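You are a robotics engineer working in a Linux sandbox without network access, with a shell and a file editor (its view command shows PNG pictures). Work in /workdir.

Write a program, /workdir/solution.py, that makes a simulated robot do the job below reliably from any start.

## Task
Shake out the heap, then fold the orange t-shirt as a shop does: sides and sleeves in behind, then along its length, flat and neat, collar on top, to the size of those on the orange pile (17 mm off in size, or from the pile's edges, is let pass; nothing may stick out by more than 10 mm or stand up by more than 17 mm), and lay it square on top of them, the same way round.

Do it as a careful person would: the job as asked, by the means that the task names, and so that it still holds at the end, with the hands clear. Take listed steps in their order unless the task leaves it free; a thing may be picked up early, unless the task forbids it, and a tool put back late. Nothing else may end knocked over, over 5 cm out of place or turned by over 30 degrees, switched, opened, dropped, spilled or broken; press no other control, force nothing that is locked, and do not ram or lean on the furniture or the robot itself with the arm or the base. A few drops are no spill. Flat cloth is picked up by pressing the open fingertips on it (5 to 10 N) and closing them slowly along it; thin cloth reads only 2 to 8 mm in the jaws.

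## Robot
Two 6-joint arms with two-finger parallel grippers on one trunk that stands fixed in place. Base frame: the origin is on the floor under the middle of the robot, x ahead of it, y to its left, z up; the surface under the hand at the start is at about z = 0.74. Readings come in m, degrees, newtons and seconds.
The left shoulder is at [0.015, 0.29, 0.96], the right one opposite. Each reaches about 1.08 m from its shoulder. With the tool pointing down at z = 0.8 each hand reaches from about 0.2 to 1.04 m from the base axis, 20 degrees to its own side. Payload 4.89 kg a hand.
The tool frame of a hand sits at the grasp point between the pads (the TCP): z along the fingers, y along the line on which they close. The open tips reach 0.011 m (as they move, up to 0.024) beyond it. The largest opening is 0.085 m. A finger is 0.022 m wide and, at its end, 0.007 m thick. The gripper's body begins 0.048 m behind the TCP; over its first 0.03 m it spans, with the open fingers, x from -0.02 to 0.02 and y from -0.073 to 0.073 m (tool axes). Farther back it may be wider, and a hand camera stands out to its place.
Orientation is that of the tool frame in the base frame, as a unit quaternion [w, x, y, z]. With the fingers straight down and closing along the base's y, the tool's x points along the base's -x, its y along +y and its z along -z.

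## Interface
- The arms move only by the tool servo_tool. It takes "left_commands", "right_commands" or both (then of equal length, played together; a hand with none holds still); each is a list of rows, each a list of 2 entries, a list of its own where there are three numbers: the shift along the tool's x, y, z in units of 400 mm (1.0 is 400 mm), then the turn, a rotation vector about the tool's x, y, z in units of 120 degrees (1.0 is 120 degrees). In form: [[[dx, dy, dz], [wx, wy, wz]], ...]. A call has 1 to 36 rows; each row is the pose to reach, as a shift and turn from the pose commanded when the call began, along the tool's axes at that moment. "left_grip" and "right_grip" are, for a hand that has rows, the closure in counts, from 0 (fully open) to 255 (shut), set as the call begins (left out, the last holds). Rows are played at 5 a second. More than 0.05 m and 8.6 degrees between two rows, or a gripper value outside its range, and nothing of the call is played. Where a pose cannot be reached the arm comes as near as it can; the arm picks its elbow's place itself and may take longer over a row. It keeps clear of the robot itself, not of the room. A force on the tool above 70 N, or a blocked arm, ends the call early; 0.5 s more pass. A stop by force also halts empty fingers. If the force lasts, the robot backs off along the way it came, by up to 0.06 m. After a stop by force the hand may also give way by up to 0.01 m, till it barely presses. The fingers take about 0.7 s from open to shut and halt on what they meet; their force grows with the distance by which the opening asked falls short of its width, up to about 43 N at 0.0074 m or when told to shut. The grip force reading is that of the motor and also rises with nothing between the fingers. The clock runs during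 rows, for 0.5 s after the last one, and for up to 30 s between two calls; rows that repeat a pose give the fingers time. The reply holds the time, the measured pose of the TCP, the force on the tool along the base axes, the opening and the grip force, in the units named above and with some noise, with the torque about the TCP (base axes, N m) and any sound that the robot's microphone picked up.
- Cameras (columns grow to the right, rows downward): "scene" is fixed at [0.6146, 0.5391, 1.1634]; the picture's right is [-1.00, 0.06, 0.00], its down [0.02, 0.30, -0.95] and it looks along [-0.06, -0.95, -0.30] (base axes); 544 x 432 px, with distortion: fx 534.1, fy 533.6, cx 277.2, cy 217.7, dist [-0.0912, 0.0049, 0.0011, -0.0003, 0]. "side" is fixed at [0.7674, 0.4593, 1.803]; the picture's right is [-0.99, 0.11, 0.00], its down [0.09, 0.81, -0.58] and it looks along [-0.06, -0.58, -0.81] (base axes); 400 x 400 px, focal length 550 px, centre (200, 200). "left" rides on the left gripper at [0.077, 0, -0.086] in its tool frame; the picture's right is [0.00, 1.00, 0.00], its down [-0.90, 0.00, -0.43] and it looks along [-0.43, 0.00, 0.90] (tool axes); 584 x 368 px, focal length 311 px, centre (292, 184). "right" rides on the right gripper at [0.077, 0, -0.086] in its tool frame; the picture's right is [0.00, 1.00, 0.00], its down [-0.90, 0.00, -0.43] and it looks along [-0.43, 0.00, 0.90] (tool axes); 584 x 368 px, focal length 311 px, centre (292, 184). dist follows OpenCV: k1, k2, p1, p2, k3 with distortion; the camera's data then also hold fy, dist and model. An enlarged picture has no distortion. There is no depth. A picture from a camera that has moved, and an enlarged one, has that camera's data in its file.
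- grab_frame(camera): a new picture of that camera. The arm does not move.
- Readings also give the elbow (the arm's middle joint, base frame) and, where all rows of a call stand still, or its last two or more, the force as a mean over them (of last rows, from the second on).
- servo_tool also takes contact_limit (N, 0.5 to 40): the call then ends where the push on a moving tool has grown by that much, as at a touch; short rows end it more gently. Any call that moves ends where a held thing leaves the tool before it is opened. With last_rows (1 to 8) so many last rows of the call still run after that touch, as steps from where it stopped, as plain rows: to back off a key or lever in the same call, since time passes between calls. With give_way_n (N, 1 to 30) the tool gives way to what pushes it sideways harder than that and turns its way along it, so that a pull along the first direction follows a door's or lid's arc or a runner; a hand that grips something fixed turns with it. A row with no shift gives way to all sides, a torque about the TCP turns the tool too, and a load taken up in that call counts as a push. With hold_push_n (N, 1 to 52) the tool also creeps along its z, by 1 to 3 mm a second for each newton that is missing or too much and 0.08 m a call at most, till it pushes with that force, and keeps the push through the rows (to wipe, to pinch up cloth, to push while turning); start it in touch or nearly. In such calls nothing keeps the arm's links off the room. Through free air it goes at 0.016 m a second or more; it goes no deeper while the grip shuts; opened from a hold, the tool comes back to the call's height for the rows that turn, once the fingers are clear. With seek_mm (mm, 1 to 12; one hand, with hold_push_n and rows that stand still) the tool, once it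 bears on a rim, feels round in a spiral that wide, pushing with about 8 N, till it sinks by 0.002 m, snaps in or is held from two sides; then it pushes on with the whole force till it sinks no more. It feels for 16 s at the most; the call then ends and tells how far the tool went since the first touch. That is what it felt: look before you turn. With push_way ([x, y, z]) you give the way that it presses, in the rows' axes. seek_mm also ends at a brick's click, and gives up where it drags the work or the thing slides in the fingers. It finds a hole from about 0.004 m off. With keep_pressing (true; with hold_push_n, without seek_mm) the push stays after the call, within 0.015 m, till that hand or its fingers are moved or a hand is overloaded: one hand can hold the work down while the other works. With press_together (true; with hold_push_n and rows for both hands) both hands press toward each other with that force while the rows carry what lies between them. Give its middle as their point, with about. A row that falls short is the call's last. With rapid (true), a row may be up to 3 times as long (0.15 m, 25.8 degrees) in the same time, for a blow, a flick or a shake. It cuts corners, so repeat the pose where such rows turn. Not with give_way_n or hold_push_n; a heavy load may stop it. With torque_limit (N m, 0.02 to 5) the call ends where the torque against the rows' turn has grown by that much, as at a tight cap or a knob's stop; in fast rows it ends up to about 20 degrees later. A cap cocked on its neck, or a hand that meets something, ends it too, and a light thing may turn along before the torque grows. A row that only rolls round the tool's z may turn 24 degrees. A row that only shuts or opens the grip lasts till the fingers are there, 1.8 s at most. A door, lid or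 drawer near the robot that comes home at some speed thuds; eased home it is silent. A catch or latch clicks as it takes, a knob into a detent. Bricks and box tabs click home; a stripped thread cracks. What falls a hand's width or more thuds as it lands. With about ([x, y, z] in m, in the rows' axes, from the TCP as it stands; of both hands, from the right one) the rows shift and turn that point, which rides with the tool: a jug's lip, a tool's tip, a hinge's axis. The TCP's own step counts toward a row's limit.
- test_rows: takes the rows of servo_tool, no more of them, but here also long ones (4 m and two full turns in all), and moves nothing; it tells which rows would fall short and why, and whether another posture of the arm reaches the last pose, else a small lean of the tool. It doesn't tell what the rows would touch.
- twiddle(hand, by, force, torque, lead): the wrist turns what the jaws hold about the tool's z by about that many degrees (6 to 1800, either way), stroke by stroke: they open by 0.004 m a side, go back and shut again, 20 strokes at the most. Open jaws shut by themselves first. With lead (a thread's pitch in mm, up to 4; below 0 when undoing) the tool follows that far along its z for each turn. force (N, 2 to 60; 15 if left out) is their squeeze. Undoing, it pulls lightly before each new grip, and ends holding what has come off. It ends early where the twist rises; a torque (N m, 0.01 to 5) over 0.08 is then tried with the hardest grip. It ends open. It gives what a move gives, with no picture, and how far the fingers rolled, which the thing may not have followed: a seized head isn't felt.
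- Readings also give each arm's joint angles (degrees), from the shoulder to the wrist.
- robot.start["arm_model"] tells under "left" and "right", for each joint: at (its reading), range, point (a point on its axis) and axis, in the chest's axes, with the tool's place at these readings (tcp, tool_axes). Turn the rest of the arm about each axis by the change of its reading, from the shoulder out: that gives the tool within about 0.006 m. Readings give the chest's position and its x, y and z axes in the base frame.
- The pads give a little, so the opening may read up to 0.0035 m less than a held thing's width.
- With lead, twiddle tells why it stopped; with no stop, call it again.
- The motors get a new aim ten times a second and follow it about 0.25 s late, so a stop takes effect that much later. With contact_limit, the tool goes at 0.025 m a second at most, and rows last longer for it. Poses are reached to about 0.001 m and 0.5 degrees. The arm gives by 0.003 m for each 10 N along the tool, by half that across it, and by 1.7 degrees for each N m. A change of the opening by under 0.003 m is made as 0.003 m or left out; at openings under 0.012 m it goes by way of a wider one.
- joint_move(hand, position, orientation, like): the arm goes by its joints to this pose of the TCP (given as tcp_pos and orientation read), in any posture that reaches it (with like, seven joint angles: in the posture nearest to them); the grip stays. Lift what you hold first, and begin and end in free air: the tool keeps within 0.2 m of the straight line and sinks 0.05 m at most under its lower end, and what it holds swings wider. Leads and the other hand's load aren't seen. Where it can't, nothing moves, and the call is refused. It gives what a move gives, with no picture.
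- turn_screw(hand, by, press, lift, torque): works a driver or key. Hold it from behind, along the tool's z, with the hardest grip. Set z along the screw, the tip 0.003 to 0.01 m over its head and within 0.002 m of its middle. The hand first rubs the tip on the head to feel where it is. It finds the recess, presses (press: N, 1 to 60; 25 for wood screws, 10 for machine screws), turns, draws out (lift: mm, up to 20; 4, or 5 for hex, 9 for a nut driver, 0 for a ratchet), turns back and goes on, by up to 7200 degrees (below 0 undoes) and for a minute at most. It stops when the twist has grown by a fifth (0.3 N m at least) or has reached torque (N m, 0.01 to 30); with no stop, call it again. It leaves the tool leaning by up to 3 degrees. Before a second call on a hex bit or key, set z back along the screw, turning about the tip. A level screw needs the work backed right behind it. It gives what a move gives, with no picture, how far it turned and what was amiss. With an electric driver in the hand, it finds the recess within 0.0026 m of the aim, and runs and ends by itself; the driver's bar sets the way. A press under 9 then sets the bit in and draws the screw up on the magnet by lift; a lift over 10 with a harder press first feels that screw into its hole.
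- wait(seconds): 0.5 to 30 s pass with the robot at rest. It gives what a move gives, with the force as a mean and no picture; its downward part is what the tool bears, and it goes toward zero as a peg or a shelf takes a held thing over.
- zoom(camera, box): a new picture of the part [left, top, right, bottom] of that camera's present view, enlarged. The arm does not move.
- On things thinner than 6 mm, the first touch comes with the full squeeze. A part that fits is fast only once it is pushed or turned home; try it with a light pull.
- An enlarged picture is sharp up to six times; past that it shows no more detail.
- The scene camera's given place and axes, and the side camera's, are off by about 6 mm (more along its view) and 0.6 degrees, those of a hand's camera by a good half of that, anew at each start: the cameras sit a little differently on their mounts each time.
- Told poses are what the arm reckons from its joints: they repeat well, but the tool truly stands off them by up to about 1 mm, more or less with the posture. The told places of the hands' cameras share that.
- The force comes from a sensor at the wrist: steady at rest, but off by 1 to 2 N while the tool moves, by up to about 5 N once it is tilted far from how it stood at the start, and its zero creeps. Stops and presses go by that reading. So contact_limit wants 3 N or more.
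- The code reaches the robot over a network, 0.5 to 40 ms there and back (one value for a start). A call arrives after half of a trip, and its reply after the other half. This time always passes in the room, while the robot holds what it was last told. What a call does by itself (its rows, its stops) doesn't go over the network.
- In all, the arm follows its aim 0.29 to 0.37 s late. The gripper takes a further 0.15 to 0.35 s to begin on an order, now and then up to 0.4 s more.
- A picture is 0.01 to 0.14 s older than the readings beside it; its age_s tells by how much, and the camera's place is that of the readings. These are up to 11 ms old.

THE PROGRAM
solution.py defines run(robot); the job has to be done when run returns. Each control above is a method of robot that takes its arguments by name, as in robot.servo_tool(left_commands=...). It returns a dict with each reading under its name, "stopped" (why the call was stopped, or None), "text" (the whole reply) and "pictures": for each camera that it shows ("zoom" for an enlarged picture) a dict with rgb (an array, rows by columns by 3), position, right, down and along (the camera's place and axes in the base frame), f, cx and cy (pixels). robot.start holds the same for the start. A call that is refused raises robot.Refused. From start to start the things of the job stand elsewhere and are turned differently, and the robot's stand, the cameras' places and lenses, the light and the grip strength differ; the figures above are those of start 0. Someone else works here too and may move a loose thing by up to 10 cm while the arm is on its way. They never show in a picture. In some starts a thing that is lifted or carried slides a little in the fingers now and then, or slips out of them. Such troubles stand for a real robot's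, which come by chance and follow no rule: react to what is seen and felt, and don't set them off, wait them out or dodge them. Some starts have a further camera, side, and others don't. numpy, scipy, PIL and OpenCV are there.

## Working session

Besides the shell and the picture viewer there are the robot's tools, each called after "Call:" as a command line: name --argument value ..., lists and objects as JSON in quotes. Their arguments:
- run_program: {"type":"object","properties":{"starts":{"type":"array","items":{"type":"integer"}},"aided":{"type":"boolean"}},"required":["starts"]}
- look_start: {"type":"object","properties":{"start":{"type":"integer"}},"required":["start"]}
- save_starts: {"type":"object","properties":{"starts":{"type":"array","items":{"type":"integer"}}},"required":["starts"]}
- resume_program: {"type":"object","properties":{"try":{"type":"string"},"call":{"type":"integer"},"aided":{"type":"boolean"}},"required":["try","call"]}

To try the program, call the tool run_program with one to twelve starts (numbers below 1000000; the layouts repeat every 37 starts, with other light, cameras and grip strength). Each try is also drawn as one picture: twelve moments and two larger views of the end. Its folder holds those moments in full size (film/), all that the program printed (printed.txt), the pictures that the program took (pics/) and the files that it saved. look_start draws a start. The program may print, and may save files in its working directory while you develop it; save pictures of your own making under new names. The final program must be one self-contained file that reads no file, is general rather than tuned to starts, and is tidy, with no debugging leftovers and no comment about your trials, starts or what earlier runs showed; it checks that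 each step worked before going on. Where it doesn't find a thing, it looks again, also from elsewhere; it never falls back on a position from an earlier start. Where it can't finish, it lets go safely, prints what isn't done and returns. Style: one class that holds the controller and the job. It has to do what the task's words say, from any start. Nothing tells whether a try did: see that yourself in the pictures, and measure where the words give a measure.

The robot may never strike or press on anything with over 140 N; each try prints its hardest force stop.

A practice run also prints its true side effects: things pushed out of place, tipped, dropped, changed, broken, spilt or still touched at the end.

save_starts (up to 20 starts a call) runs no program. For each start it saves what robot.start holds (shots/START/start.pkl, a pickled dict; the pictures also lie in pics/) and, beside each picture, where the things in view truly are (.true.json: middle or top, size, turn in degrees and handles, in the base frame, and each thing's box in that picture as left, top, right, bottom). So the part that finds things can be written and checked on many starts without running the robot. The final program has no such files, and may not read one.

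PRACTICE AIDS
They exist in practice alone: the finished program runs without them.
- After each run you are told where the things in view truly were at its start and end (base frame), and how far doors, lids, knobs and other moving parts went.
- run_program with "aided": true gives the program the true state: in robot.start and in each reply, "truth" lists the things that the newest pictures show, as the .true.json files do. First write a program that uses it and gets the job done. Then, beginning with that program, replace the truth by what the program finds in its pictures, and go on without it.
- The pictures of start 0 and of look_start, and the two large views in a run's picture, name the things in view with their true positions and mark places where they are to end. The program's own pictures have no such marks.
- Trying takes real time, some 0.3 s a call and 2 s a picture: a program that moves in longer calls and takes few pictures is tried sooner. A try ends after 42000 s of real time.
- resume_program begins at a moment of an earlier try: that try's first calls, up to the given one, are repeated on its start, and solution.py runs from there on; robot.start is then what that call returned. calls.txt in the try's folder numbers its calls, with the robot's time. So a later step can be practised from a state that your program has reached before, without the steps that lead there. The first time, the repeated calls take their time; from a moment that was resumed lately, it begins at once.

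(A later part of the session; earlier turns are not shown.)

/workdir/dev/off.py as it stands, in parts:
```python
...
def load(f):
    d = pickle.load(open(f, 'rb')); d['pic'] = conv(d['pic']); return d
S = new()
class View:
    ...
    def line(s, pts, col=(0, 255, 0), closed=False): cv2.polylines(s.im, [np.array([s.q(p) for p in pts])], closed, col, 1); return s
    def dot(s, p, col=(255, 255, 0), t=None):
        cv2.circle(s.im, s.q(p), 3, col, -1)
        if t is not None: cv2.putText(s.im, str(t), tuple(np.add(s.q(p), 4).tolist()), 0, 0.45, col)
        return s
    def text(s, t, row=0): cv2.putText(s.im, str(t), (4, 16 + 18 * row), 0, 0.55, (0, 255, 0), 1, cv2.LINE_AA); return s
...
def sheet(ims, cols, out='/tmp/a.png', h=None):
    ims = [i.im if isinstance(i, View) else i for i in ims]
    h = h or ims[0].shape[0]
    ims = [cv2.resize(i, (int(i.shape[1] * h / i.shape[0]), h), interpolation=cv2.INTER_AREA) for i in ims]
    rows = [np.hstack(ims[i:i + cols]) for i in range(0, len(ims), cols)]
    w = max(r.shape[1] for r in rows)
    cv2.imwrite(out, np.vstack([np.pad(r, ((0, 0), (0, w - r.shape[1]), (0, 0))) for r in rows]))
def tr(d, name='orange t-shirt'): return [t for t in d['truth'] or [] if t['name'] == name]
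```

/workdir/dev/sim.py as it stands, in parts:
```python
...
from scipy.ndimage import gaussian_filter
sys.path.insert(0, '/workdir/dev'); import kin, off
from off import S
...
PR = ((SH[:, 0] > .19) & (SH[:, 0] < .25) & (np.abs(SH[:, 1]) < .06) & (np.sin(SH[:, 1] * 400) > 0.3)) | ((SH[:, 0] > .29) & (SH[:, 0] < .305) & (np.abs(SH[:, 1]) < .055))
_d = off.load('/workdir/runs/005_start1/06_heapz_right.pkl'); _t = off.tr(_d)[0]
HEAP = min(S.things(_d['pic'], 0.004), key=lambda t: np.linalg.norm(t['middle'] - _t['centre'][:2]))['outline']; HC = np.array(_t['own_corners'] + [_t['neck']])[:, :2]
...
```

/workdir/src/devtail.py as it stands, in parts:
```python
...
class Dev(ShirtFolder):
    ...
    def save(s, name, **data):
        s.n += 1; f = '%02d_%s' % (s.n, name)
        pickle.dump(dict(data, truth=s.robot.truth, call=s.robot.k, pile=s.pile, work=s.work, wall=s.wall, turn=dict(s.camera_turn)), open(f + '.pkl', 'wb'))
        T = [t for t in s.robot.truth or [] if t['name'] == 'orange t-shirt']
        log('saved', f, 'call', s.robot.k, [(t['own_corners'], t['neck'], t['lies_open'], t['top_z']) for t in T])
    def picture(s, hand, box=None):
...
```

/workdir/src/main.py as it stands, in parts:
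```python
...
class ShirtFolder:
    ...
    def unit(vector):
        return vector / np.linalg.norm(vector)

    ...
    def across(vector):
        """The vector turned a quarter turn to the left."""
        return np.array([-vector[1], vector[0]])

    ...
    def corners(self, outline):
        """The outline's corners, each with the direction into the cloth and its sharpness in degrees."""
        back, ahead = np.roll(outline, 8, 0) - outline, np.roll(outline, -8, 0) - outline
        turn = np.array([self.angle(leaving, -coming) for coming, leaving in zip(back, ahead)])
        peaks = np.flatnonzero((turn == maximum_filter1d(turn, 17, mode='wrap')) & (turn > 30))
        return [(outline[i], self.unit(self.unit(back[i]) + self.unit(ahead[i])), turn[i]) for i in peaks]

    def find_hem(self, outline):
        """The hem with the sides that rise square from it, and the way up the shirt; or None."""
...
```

```bash
cd /workdir; python3 dev/ends3.py '012_*,013_*' 'look_[jpts][oaiq][btdu]*' 2>&1 | head -50
```

```text
16 t1 w [175 178 182 182 181] | -109 111  -91 92 box 220 183 turn -0.6 pile 220 183 top [5]
3 rt w [173 178 181 182 183] | -113 111  -88 96 box 223 184 turn 0.3 pile 224 184 top [0]
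30 t3 w [179 182 185 185 184] | -111 111  -93 93 box 221 186 turn -0.7 pile 221 186 top [-3]
32 t3 w [175 179 182 181 181] | -110 110  -89 94 box 220 183 turn -0.3 pile 220 183 top [-1]
4 rt w [174 178 181 182 182] | -112 110  -90 94 box 222 184 turn 0.7 pile 222 184 top [-6]
40 t4 w [174 178 182 182 183] | -113 110  -91 93 box 224 185 turn 0.0 pile 223 184 top [-2]
40 t4 w [167 175 183 185 188] | -118 116  -98 91 box 234 190 turn -1.9 pile 224 185 top [33]
40 32 w [168 176 183 186 190] | -120 118  -99 91 box 236 191 turn -2.0 pile 224 185 top [29]
40 t4 w [174 179 182 182 183] | -113 111  -91 93 box 224 184 turn 0.1 pile 224 185 top [1]
40 t4 w [173 176 188 188 186] | -117 118  -93 99 box 235 197 turn 0.1 pile 224 184 top [37]
40 70 w [173 177 191 191 190] | -120 116  -96 102 box 237 200 turn 0.5 pile 224 184 top [30]
41 t4 w [174 179 182 183 183] | -111 111  -91 93 box 222 184 turn 0.7 pile 222 185 top [0]
41 t4 w [164 169 173 178 178] | -111 120  -85 94 box 234 178 turn 3.0 pile 222 184 top [38]
41 48 w [166 170 174 179 179] | -114 123  -85 95 box 239 180 turn 2.2 pile 222 184 top [32]
45 t4 w [177 180 183 183 183] | -112 109  -92 92 box 221 185 turn -0.1 pile 221 185 top [1]
45 t4 w [164 168 171 180 186] | -108 131  -98 88 box 239 194 turn -3.2 pile 221 185 top [99]
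45 32 w [164 168 171 179 186] | -108 130  -99 87 box 241 189 turn -3.7 pile 221 185 top [58]
53 t5 w [178 181 184 183 183] | -112 109  -93 92 box 222 185 turn -0.9 pile 222 185 top [2]
53 t5 w [168 174 181 184 182] | -113 121  -98 88 box 235 186 turn -3.0 pile 222 185 top [35]
53 32 w [188 192 197 200 198] | -130 110  -86 115 box 240 201 turn 0.8 pile 222 185 top [30]
67 t6 w [178 182 185 184 184] | -112 110  -92 93 box 222 186 turn -0.7 pile 222 186 top [-4]
69 t6 w [173 177 180 180 180] | -110 109  -88 93 box 219 181 turn -0.2 pile 219 181 top [5]
69 t6 w [163 167 175 184 189] | -115 112  -101 88 box 229 189 turn -4.5 pile 219 181 top [39]
69 44 w [163 168 178 185 189] | -121 114  -101 89 box 236 189 turn -4.3 pile 219 181 top [31]
```

View /tmp/a.png

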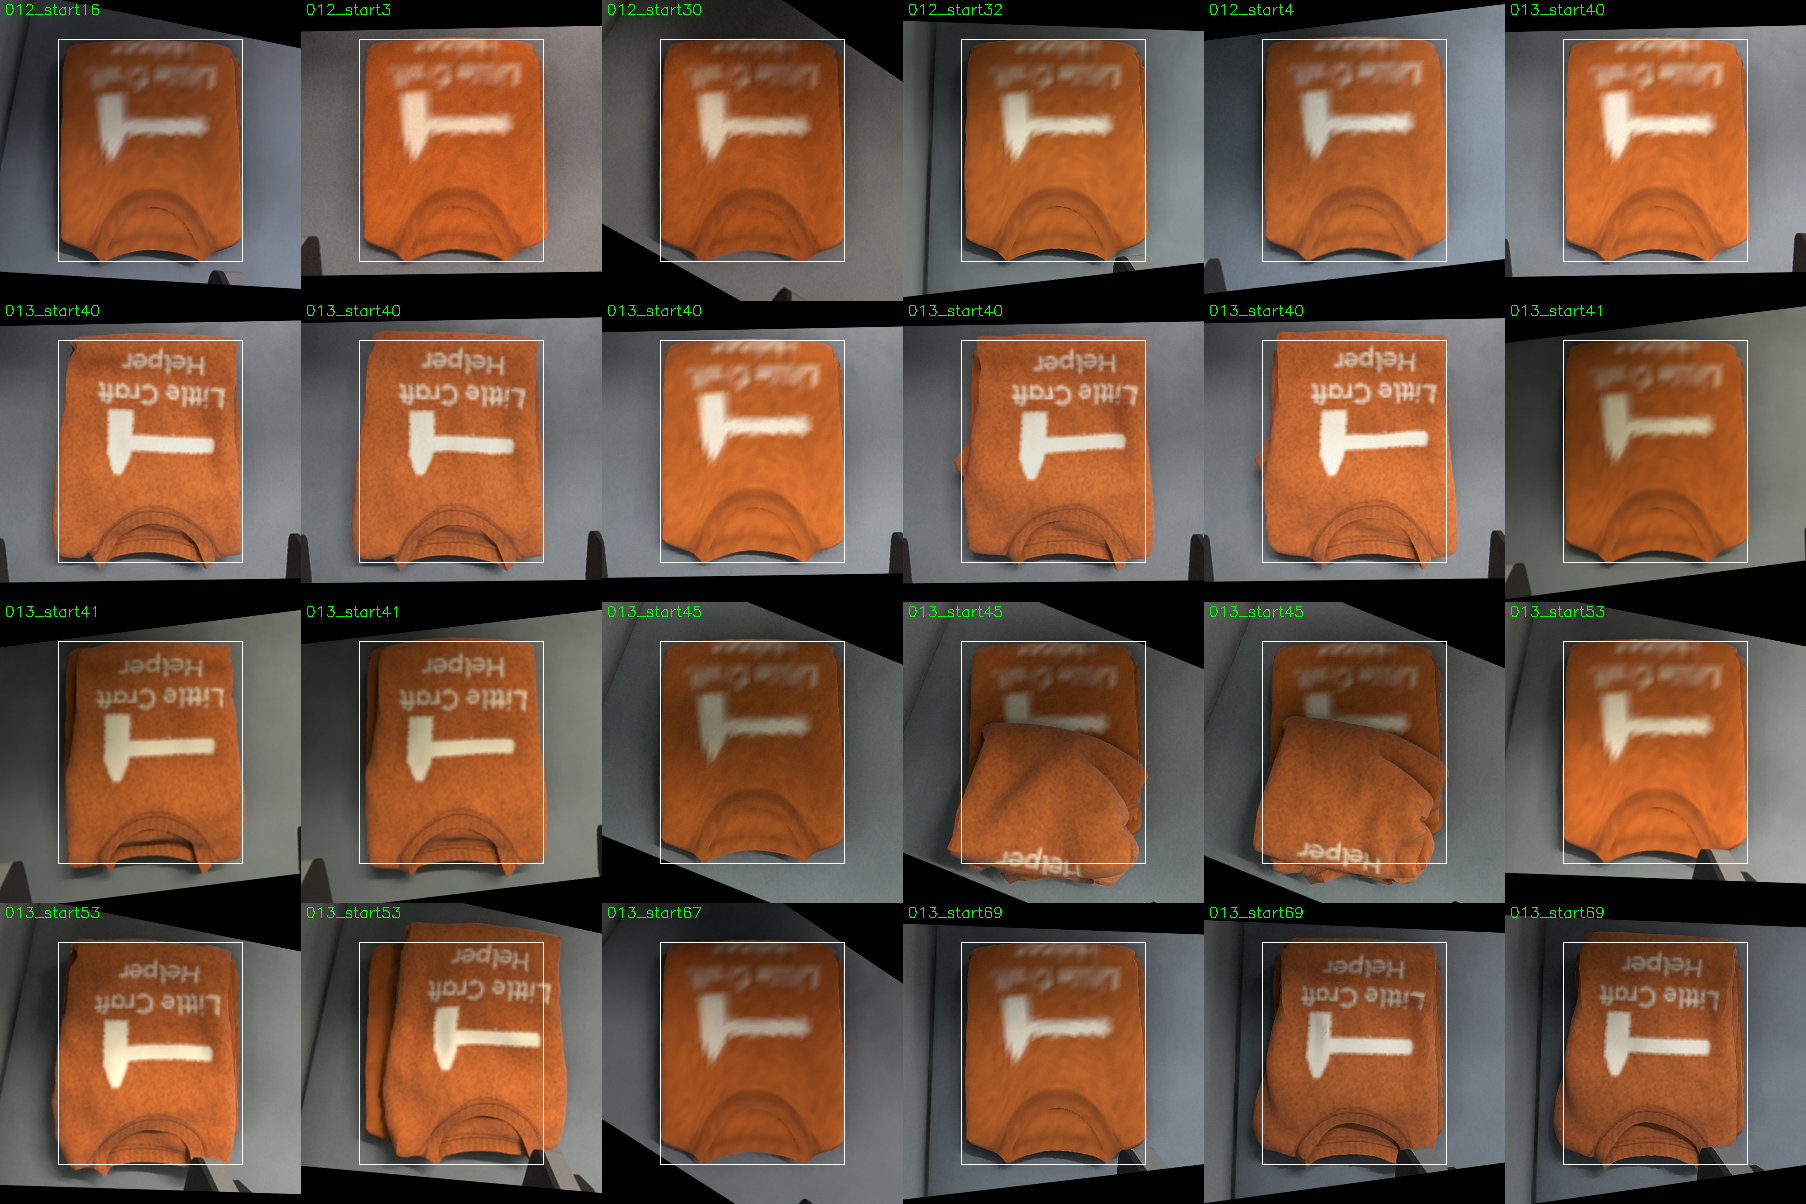

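```bash
cd /workdir; cat > dev/seq.py <<'EOF'
import sys; sys.path.insert(0,'/workdir/dev')
from off import *
import os,re
r='/workdir/runs/'+sys.argv[1]; first=int(sys.argv[2]) if len(sys.argv)>2 else 0; size=int(sys.argv[3]) if len(sys.argv)>3 else 300
files=sorted(glob.glob(r+'/*.pkl'),key=lambda f:int(os.path.basename(f).split('_')[0]))
ims=[];v=None;last=None
for f in files:
    n=int(os.path.basename(f).split('_')[0])
    if n<first: continue
    if 'look_' in f:
        d=load(f); t=d['thing']
        if t is None: continue
        c=(t['outline'].min(0)+t['outline'].max(0))/2; h=0.3
        v=View(d['pic'],c,h,2*h/size,t['height']).text(os.path.basename(f)[:-4].replace('look_',''))
        hem=S.find_hem(t['outline'])
        if hem: v.line(hem['ends'],(255,0,255)); v.text('%.3f'%hem['misfit'],1)
        for q in tr(d):
            v.dot(q['neck'],(0,0,255)); v.text(q['lies_open'],2) if 0 else None
        ims.append(v)
    elif 'hover' in f and v is not None:
        v.dot(load(f)['place'],(0,255,0))
sheet([i.im[:size,:size] for i in ims],6)
EOF
python3 dev/seq.py 014_start51 24; cp /tmp/a.png /tmp/b.png; python3 dev/seq.py 014_start104 22;  cp /tmp/a.png /tmp/c.png; python3 dev/seq.py 014_start90 22
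```

```text
(no output)
```

View /tmp/b.png

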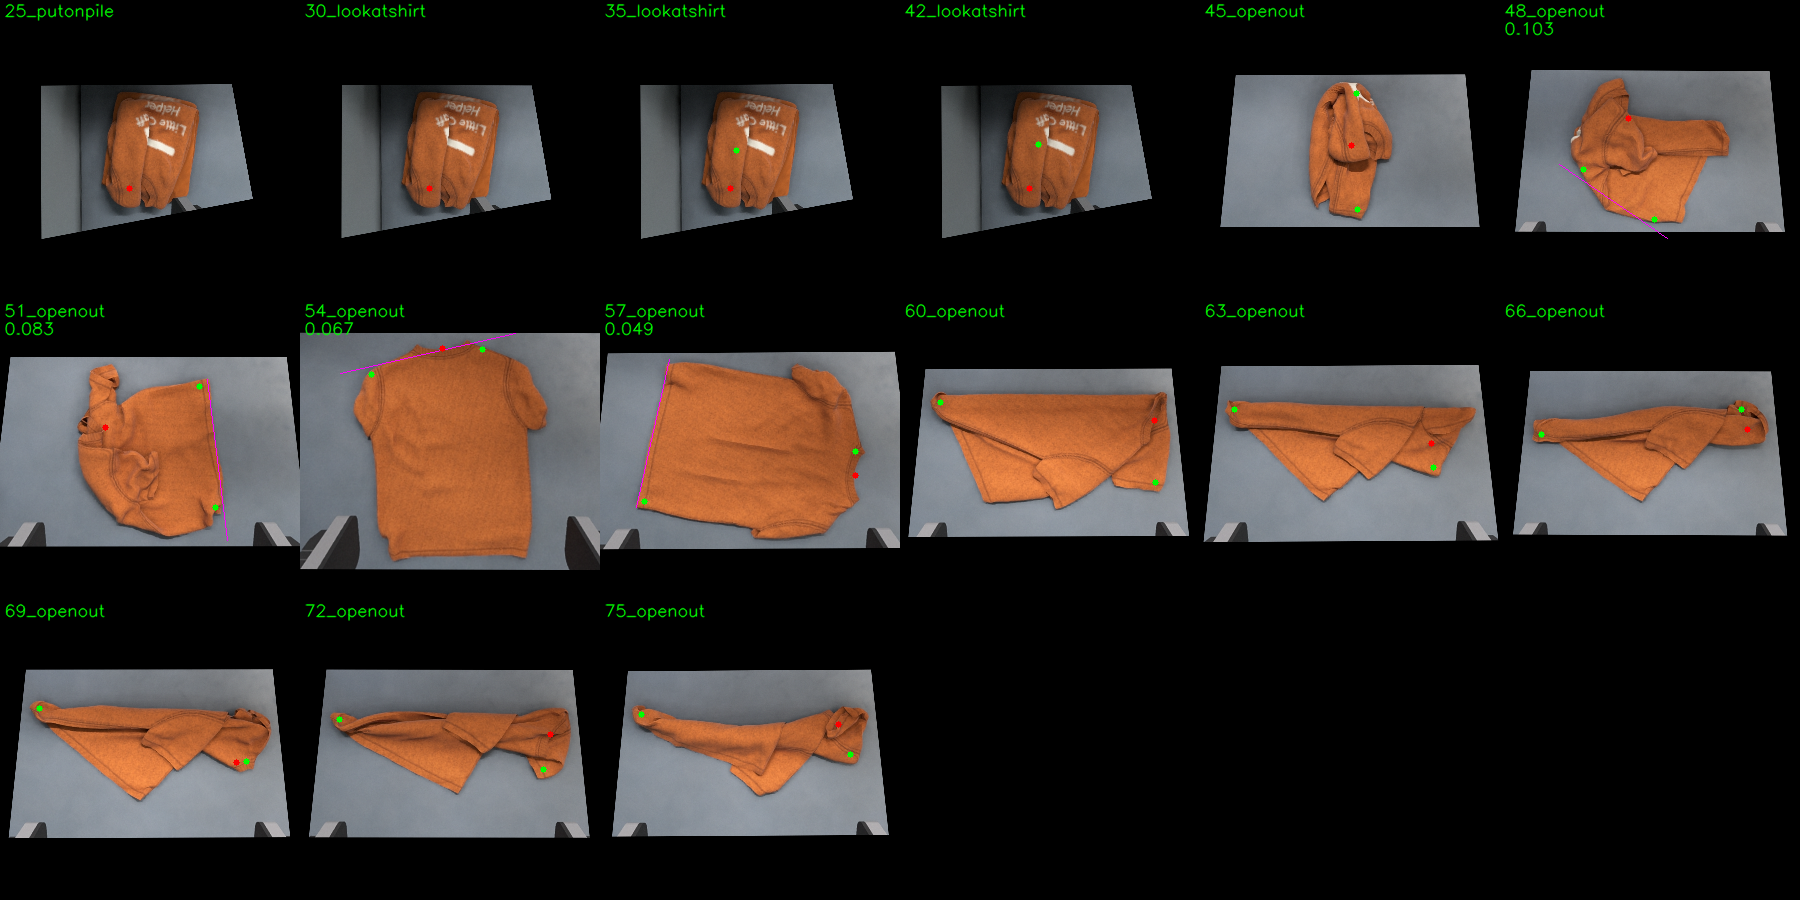

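View /tmp/c.png

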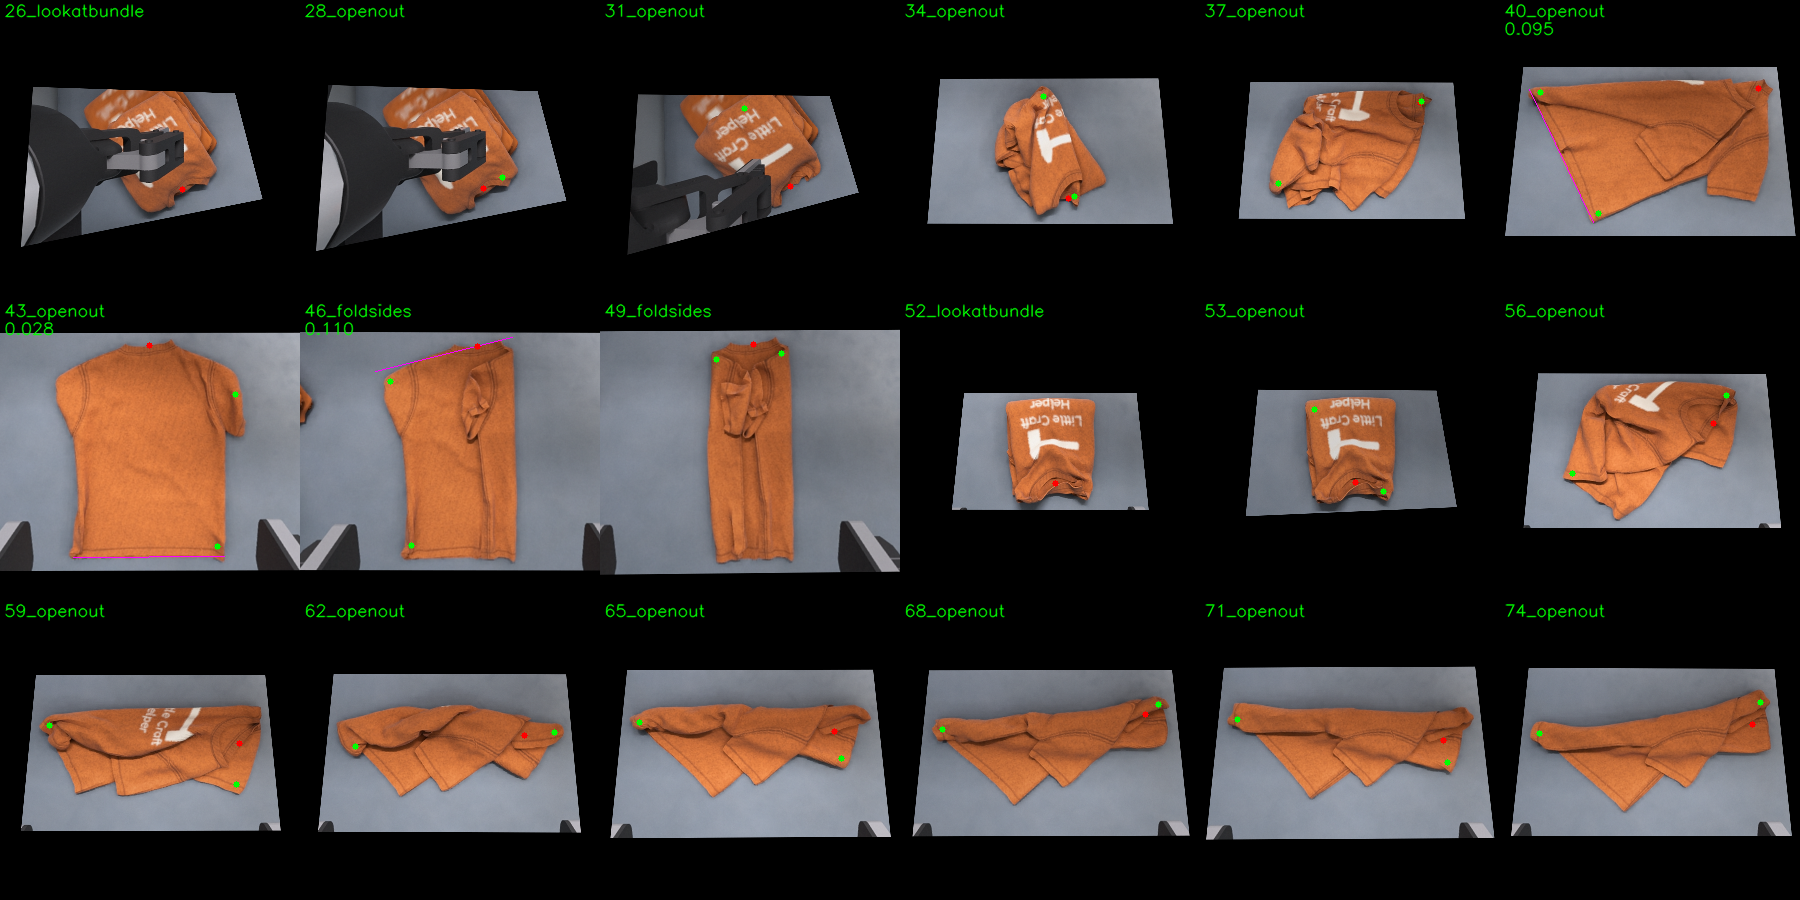

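View /tmp/a.png

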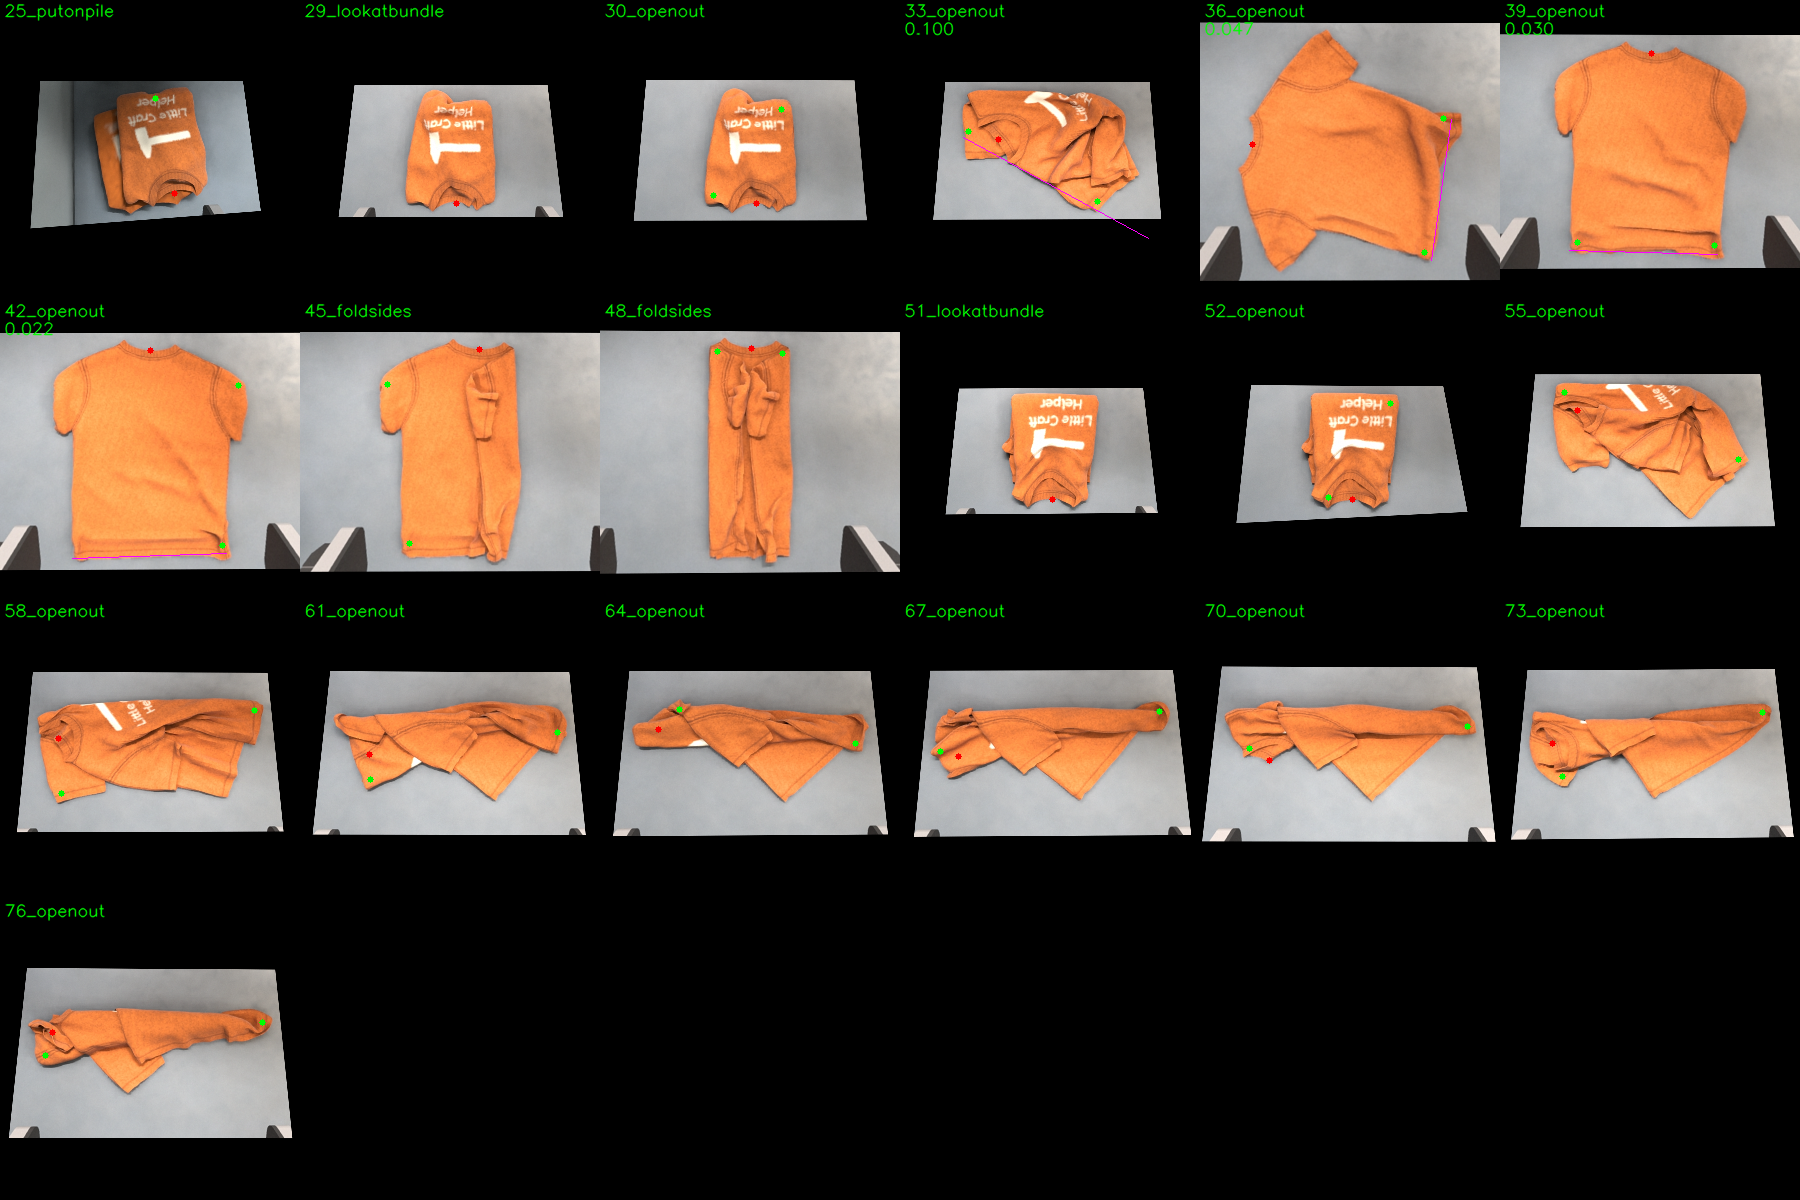

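```bash
cd /workdir; python3 dev/stages.py '014_*' 260 'd/(0[0-9]|1[0-9]|2[01])_look_(open|fold|lookatb)' 2>&1 | tail -3; python3 dev/stages.py '014_*' 260 '/(0[0-9]|1[0-9]|2[01])_look_(open|fold|lookatb)'
```

```text
  File "/workdir/dev/stages.py", line 18, in <module>
    w=max(r.shape[1] for r in rows)
ValueError: max() iterable argument is empty
```

View /tmp/a.png

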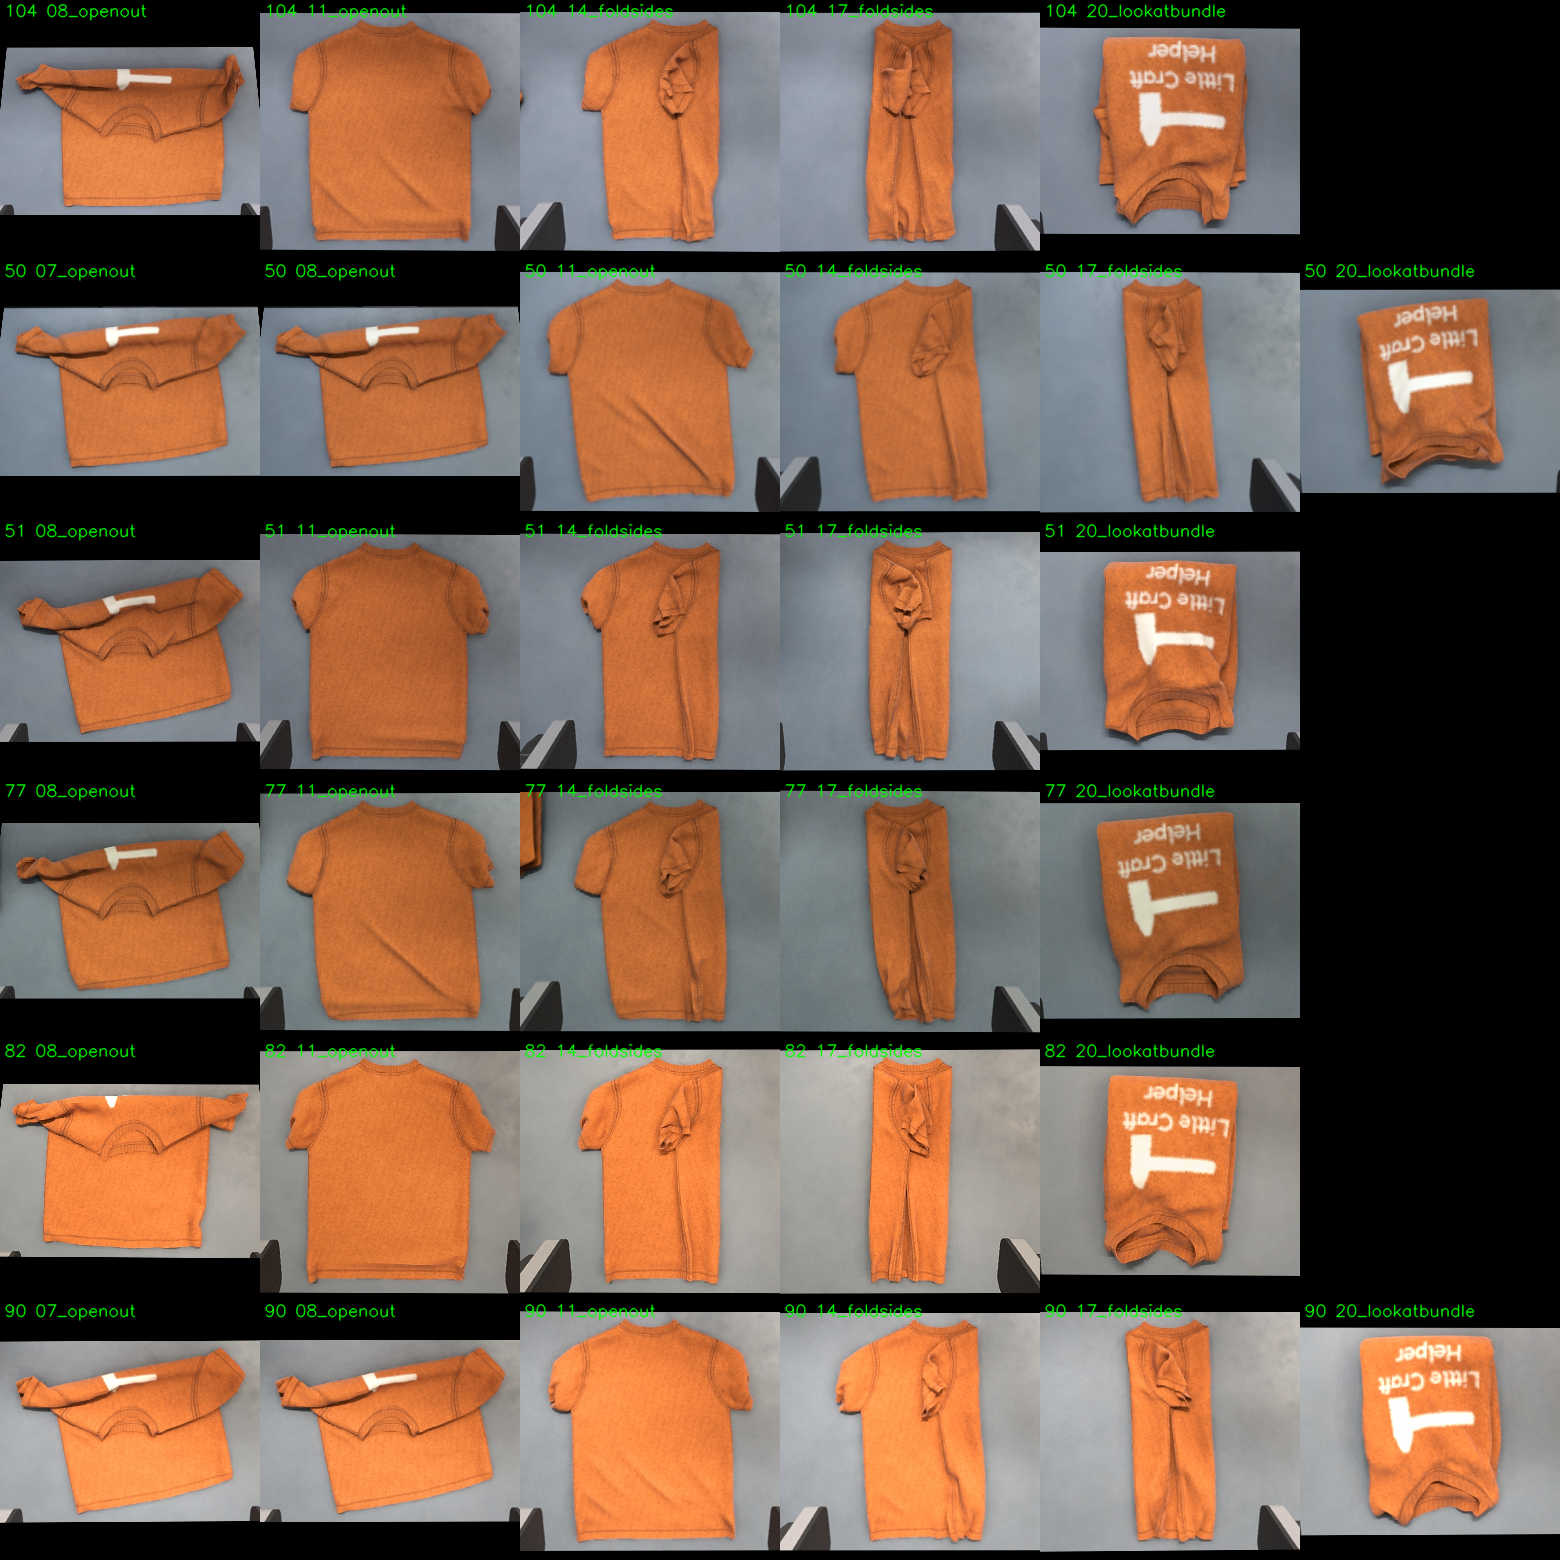

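```bash
cd /workdir; cat dev/ed.py; cat > dev/pairs.py <<'EOF'
import sys; sys.path.insert(0,'/workdir/dev')
from off import *
import os,re,itertools
ims=[]; size=260
def straight(outline,a,b):
    i,j=sorted(np.linalg.norm(outline-p,axis=1).argmin() for p in (a,b))
    st=min(outline[i:j+1],np.vstack([outline[j:],outline[:i+1]]),key=len)
    return np.abs((st-a)@S.across(S.unit(b-a))).mean()
for r in sorted(glob.glob('/workdir/runs/01[34]_*')):
    log=open(r+'/log.txt').read().split('\n'); after=False; pend=None; k=0
    for l in log:
        m=re.match(r'saved (\d+_look_openout)',l)
        if m: pend=m[1]
        if l.startswith('= shake_out'):
            if after and pend:
                d=load(r+'/'+pend+'.pkl'); t=d['thing']; o=t['outline']
                c=(o.min(0)+o.max(0))/2; v=View(d['pic'],c,0.28,0.56/size,t['height']).text(os.path.basename(r)[2:].replace('start','')+' '+pend[:3])
                C=S.corners(o); best=[]
                for (a,_,ta),(b,_,tb) in itertools.combinations(C,2):
                    L=np.linalg.norm(a-b)
                    if 0.2<L<0.37: best.append((straight(o,a,b),L,tuple(a),tuple(b),ta,tb))
                for p,_,_ in C: v.dot(p)
                for n,(dev,L,a,b,ta,tb) in enumerate(sorted(best)[:2]):
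                    v.line([a,b],((0,255,0),(255,0,255))[n]); v.text('%.0f L%.0f %.0f %.0f'%(dev*1e3,L*1e3,ta,tb),11+n)
                k+=1
                if k<7: ims.append(v.im[:size,:size])
            after=l.endswith('True')
        if l.startswith('= hang_by_hem') or l.startswith('= fetch') or l.startswith('= fold'): after=False
print(len(ims)); sheet(ims,7)
EOF
python3 dev/pairs.py
```

```text
"""Tiny editing helpers: from ed import *; sub(...); rep(...); done()"""
F='/workdir/src/main.py'; T=[open(F).read()]
def sub(a,b,new):
    s=T[0]; assert s.count(a)==1,(a,s.count(a)); i=s.index(a); j=s.index(b,i+1); T[0]=s[:i]+new+s[j:]
def rep(a,b):
    assert T[0].count(a)==1,(a,T[0].count(a)); T[0]=T[0].replace(a,b)
def done(): open(F,'w').write(T[0])
24
```

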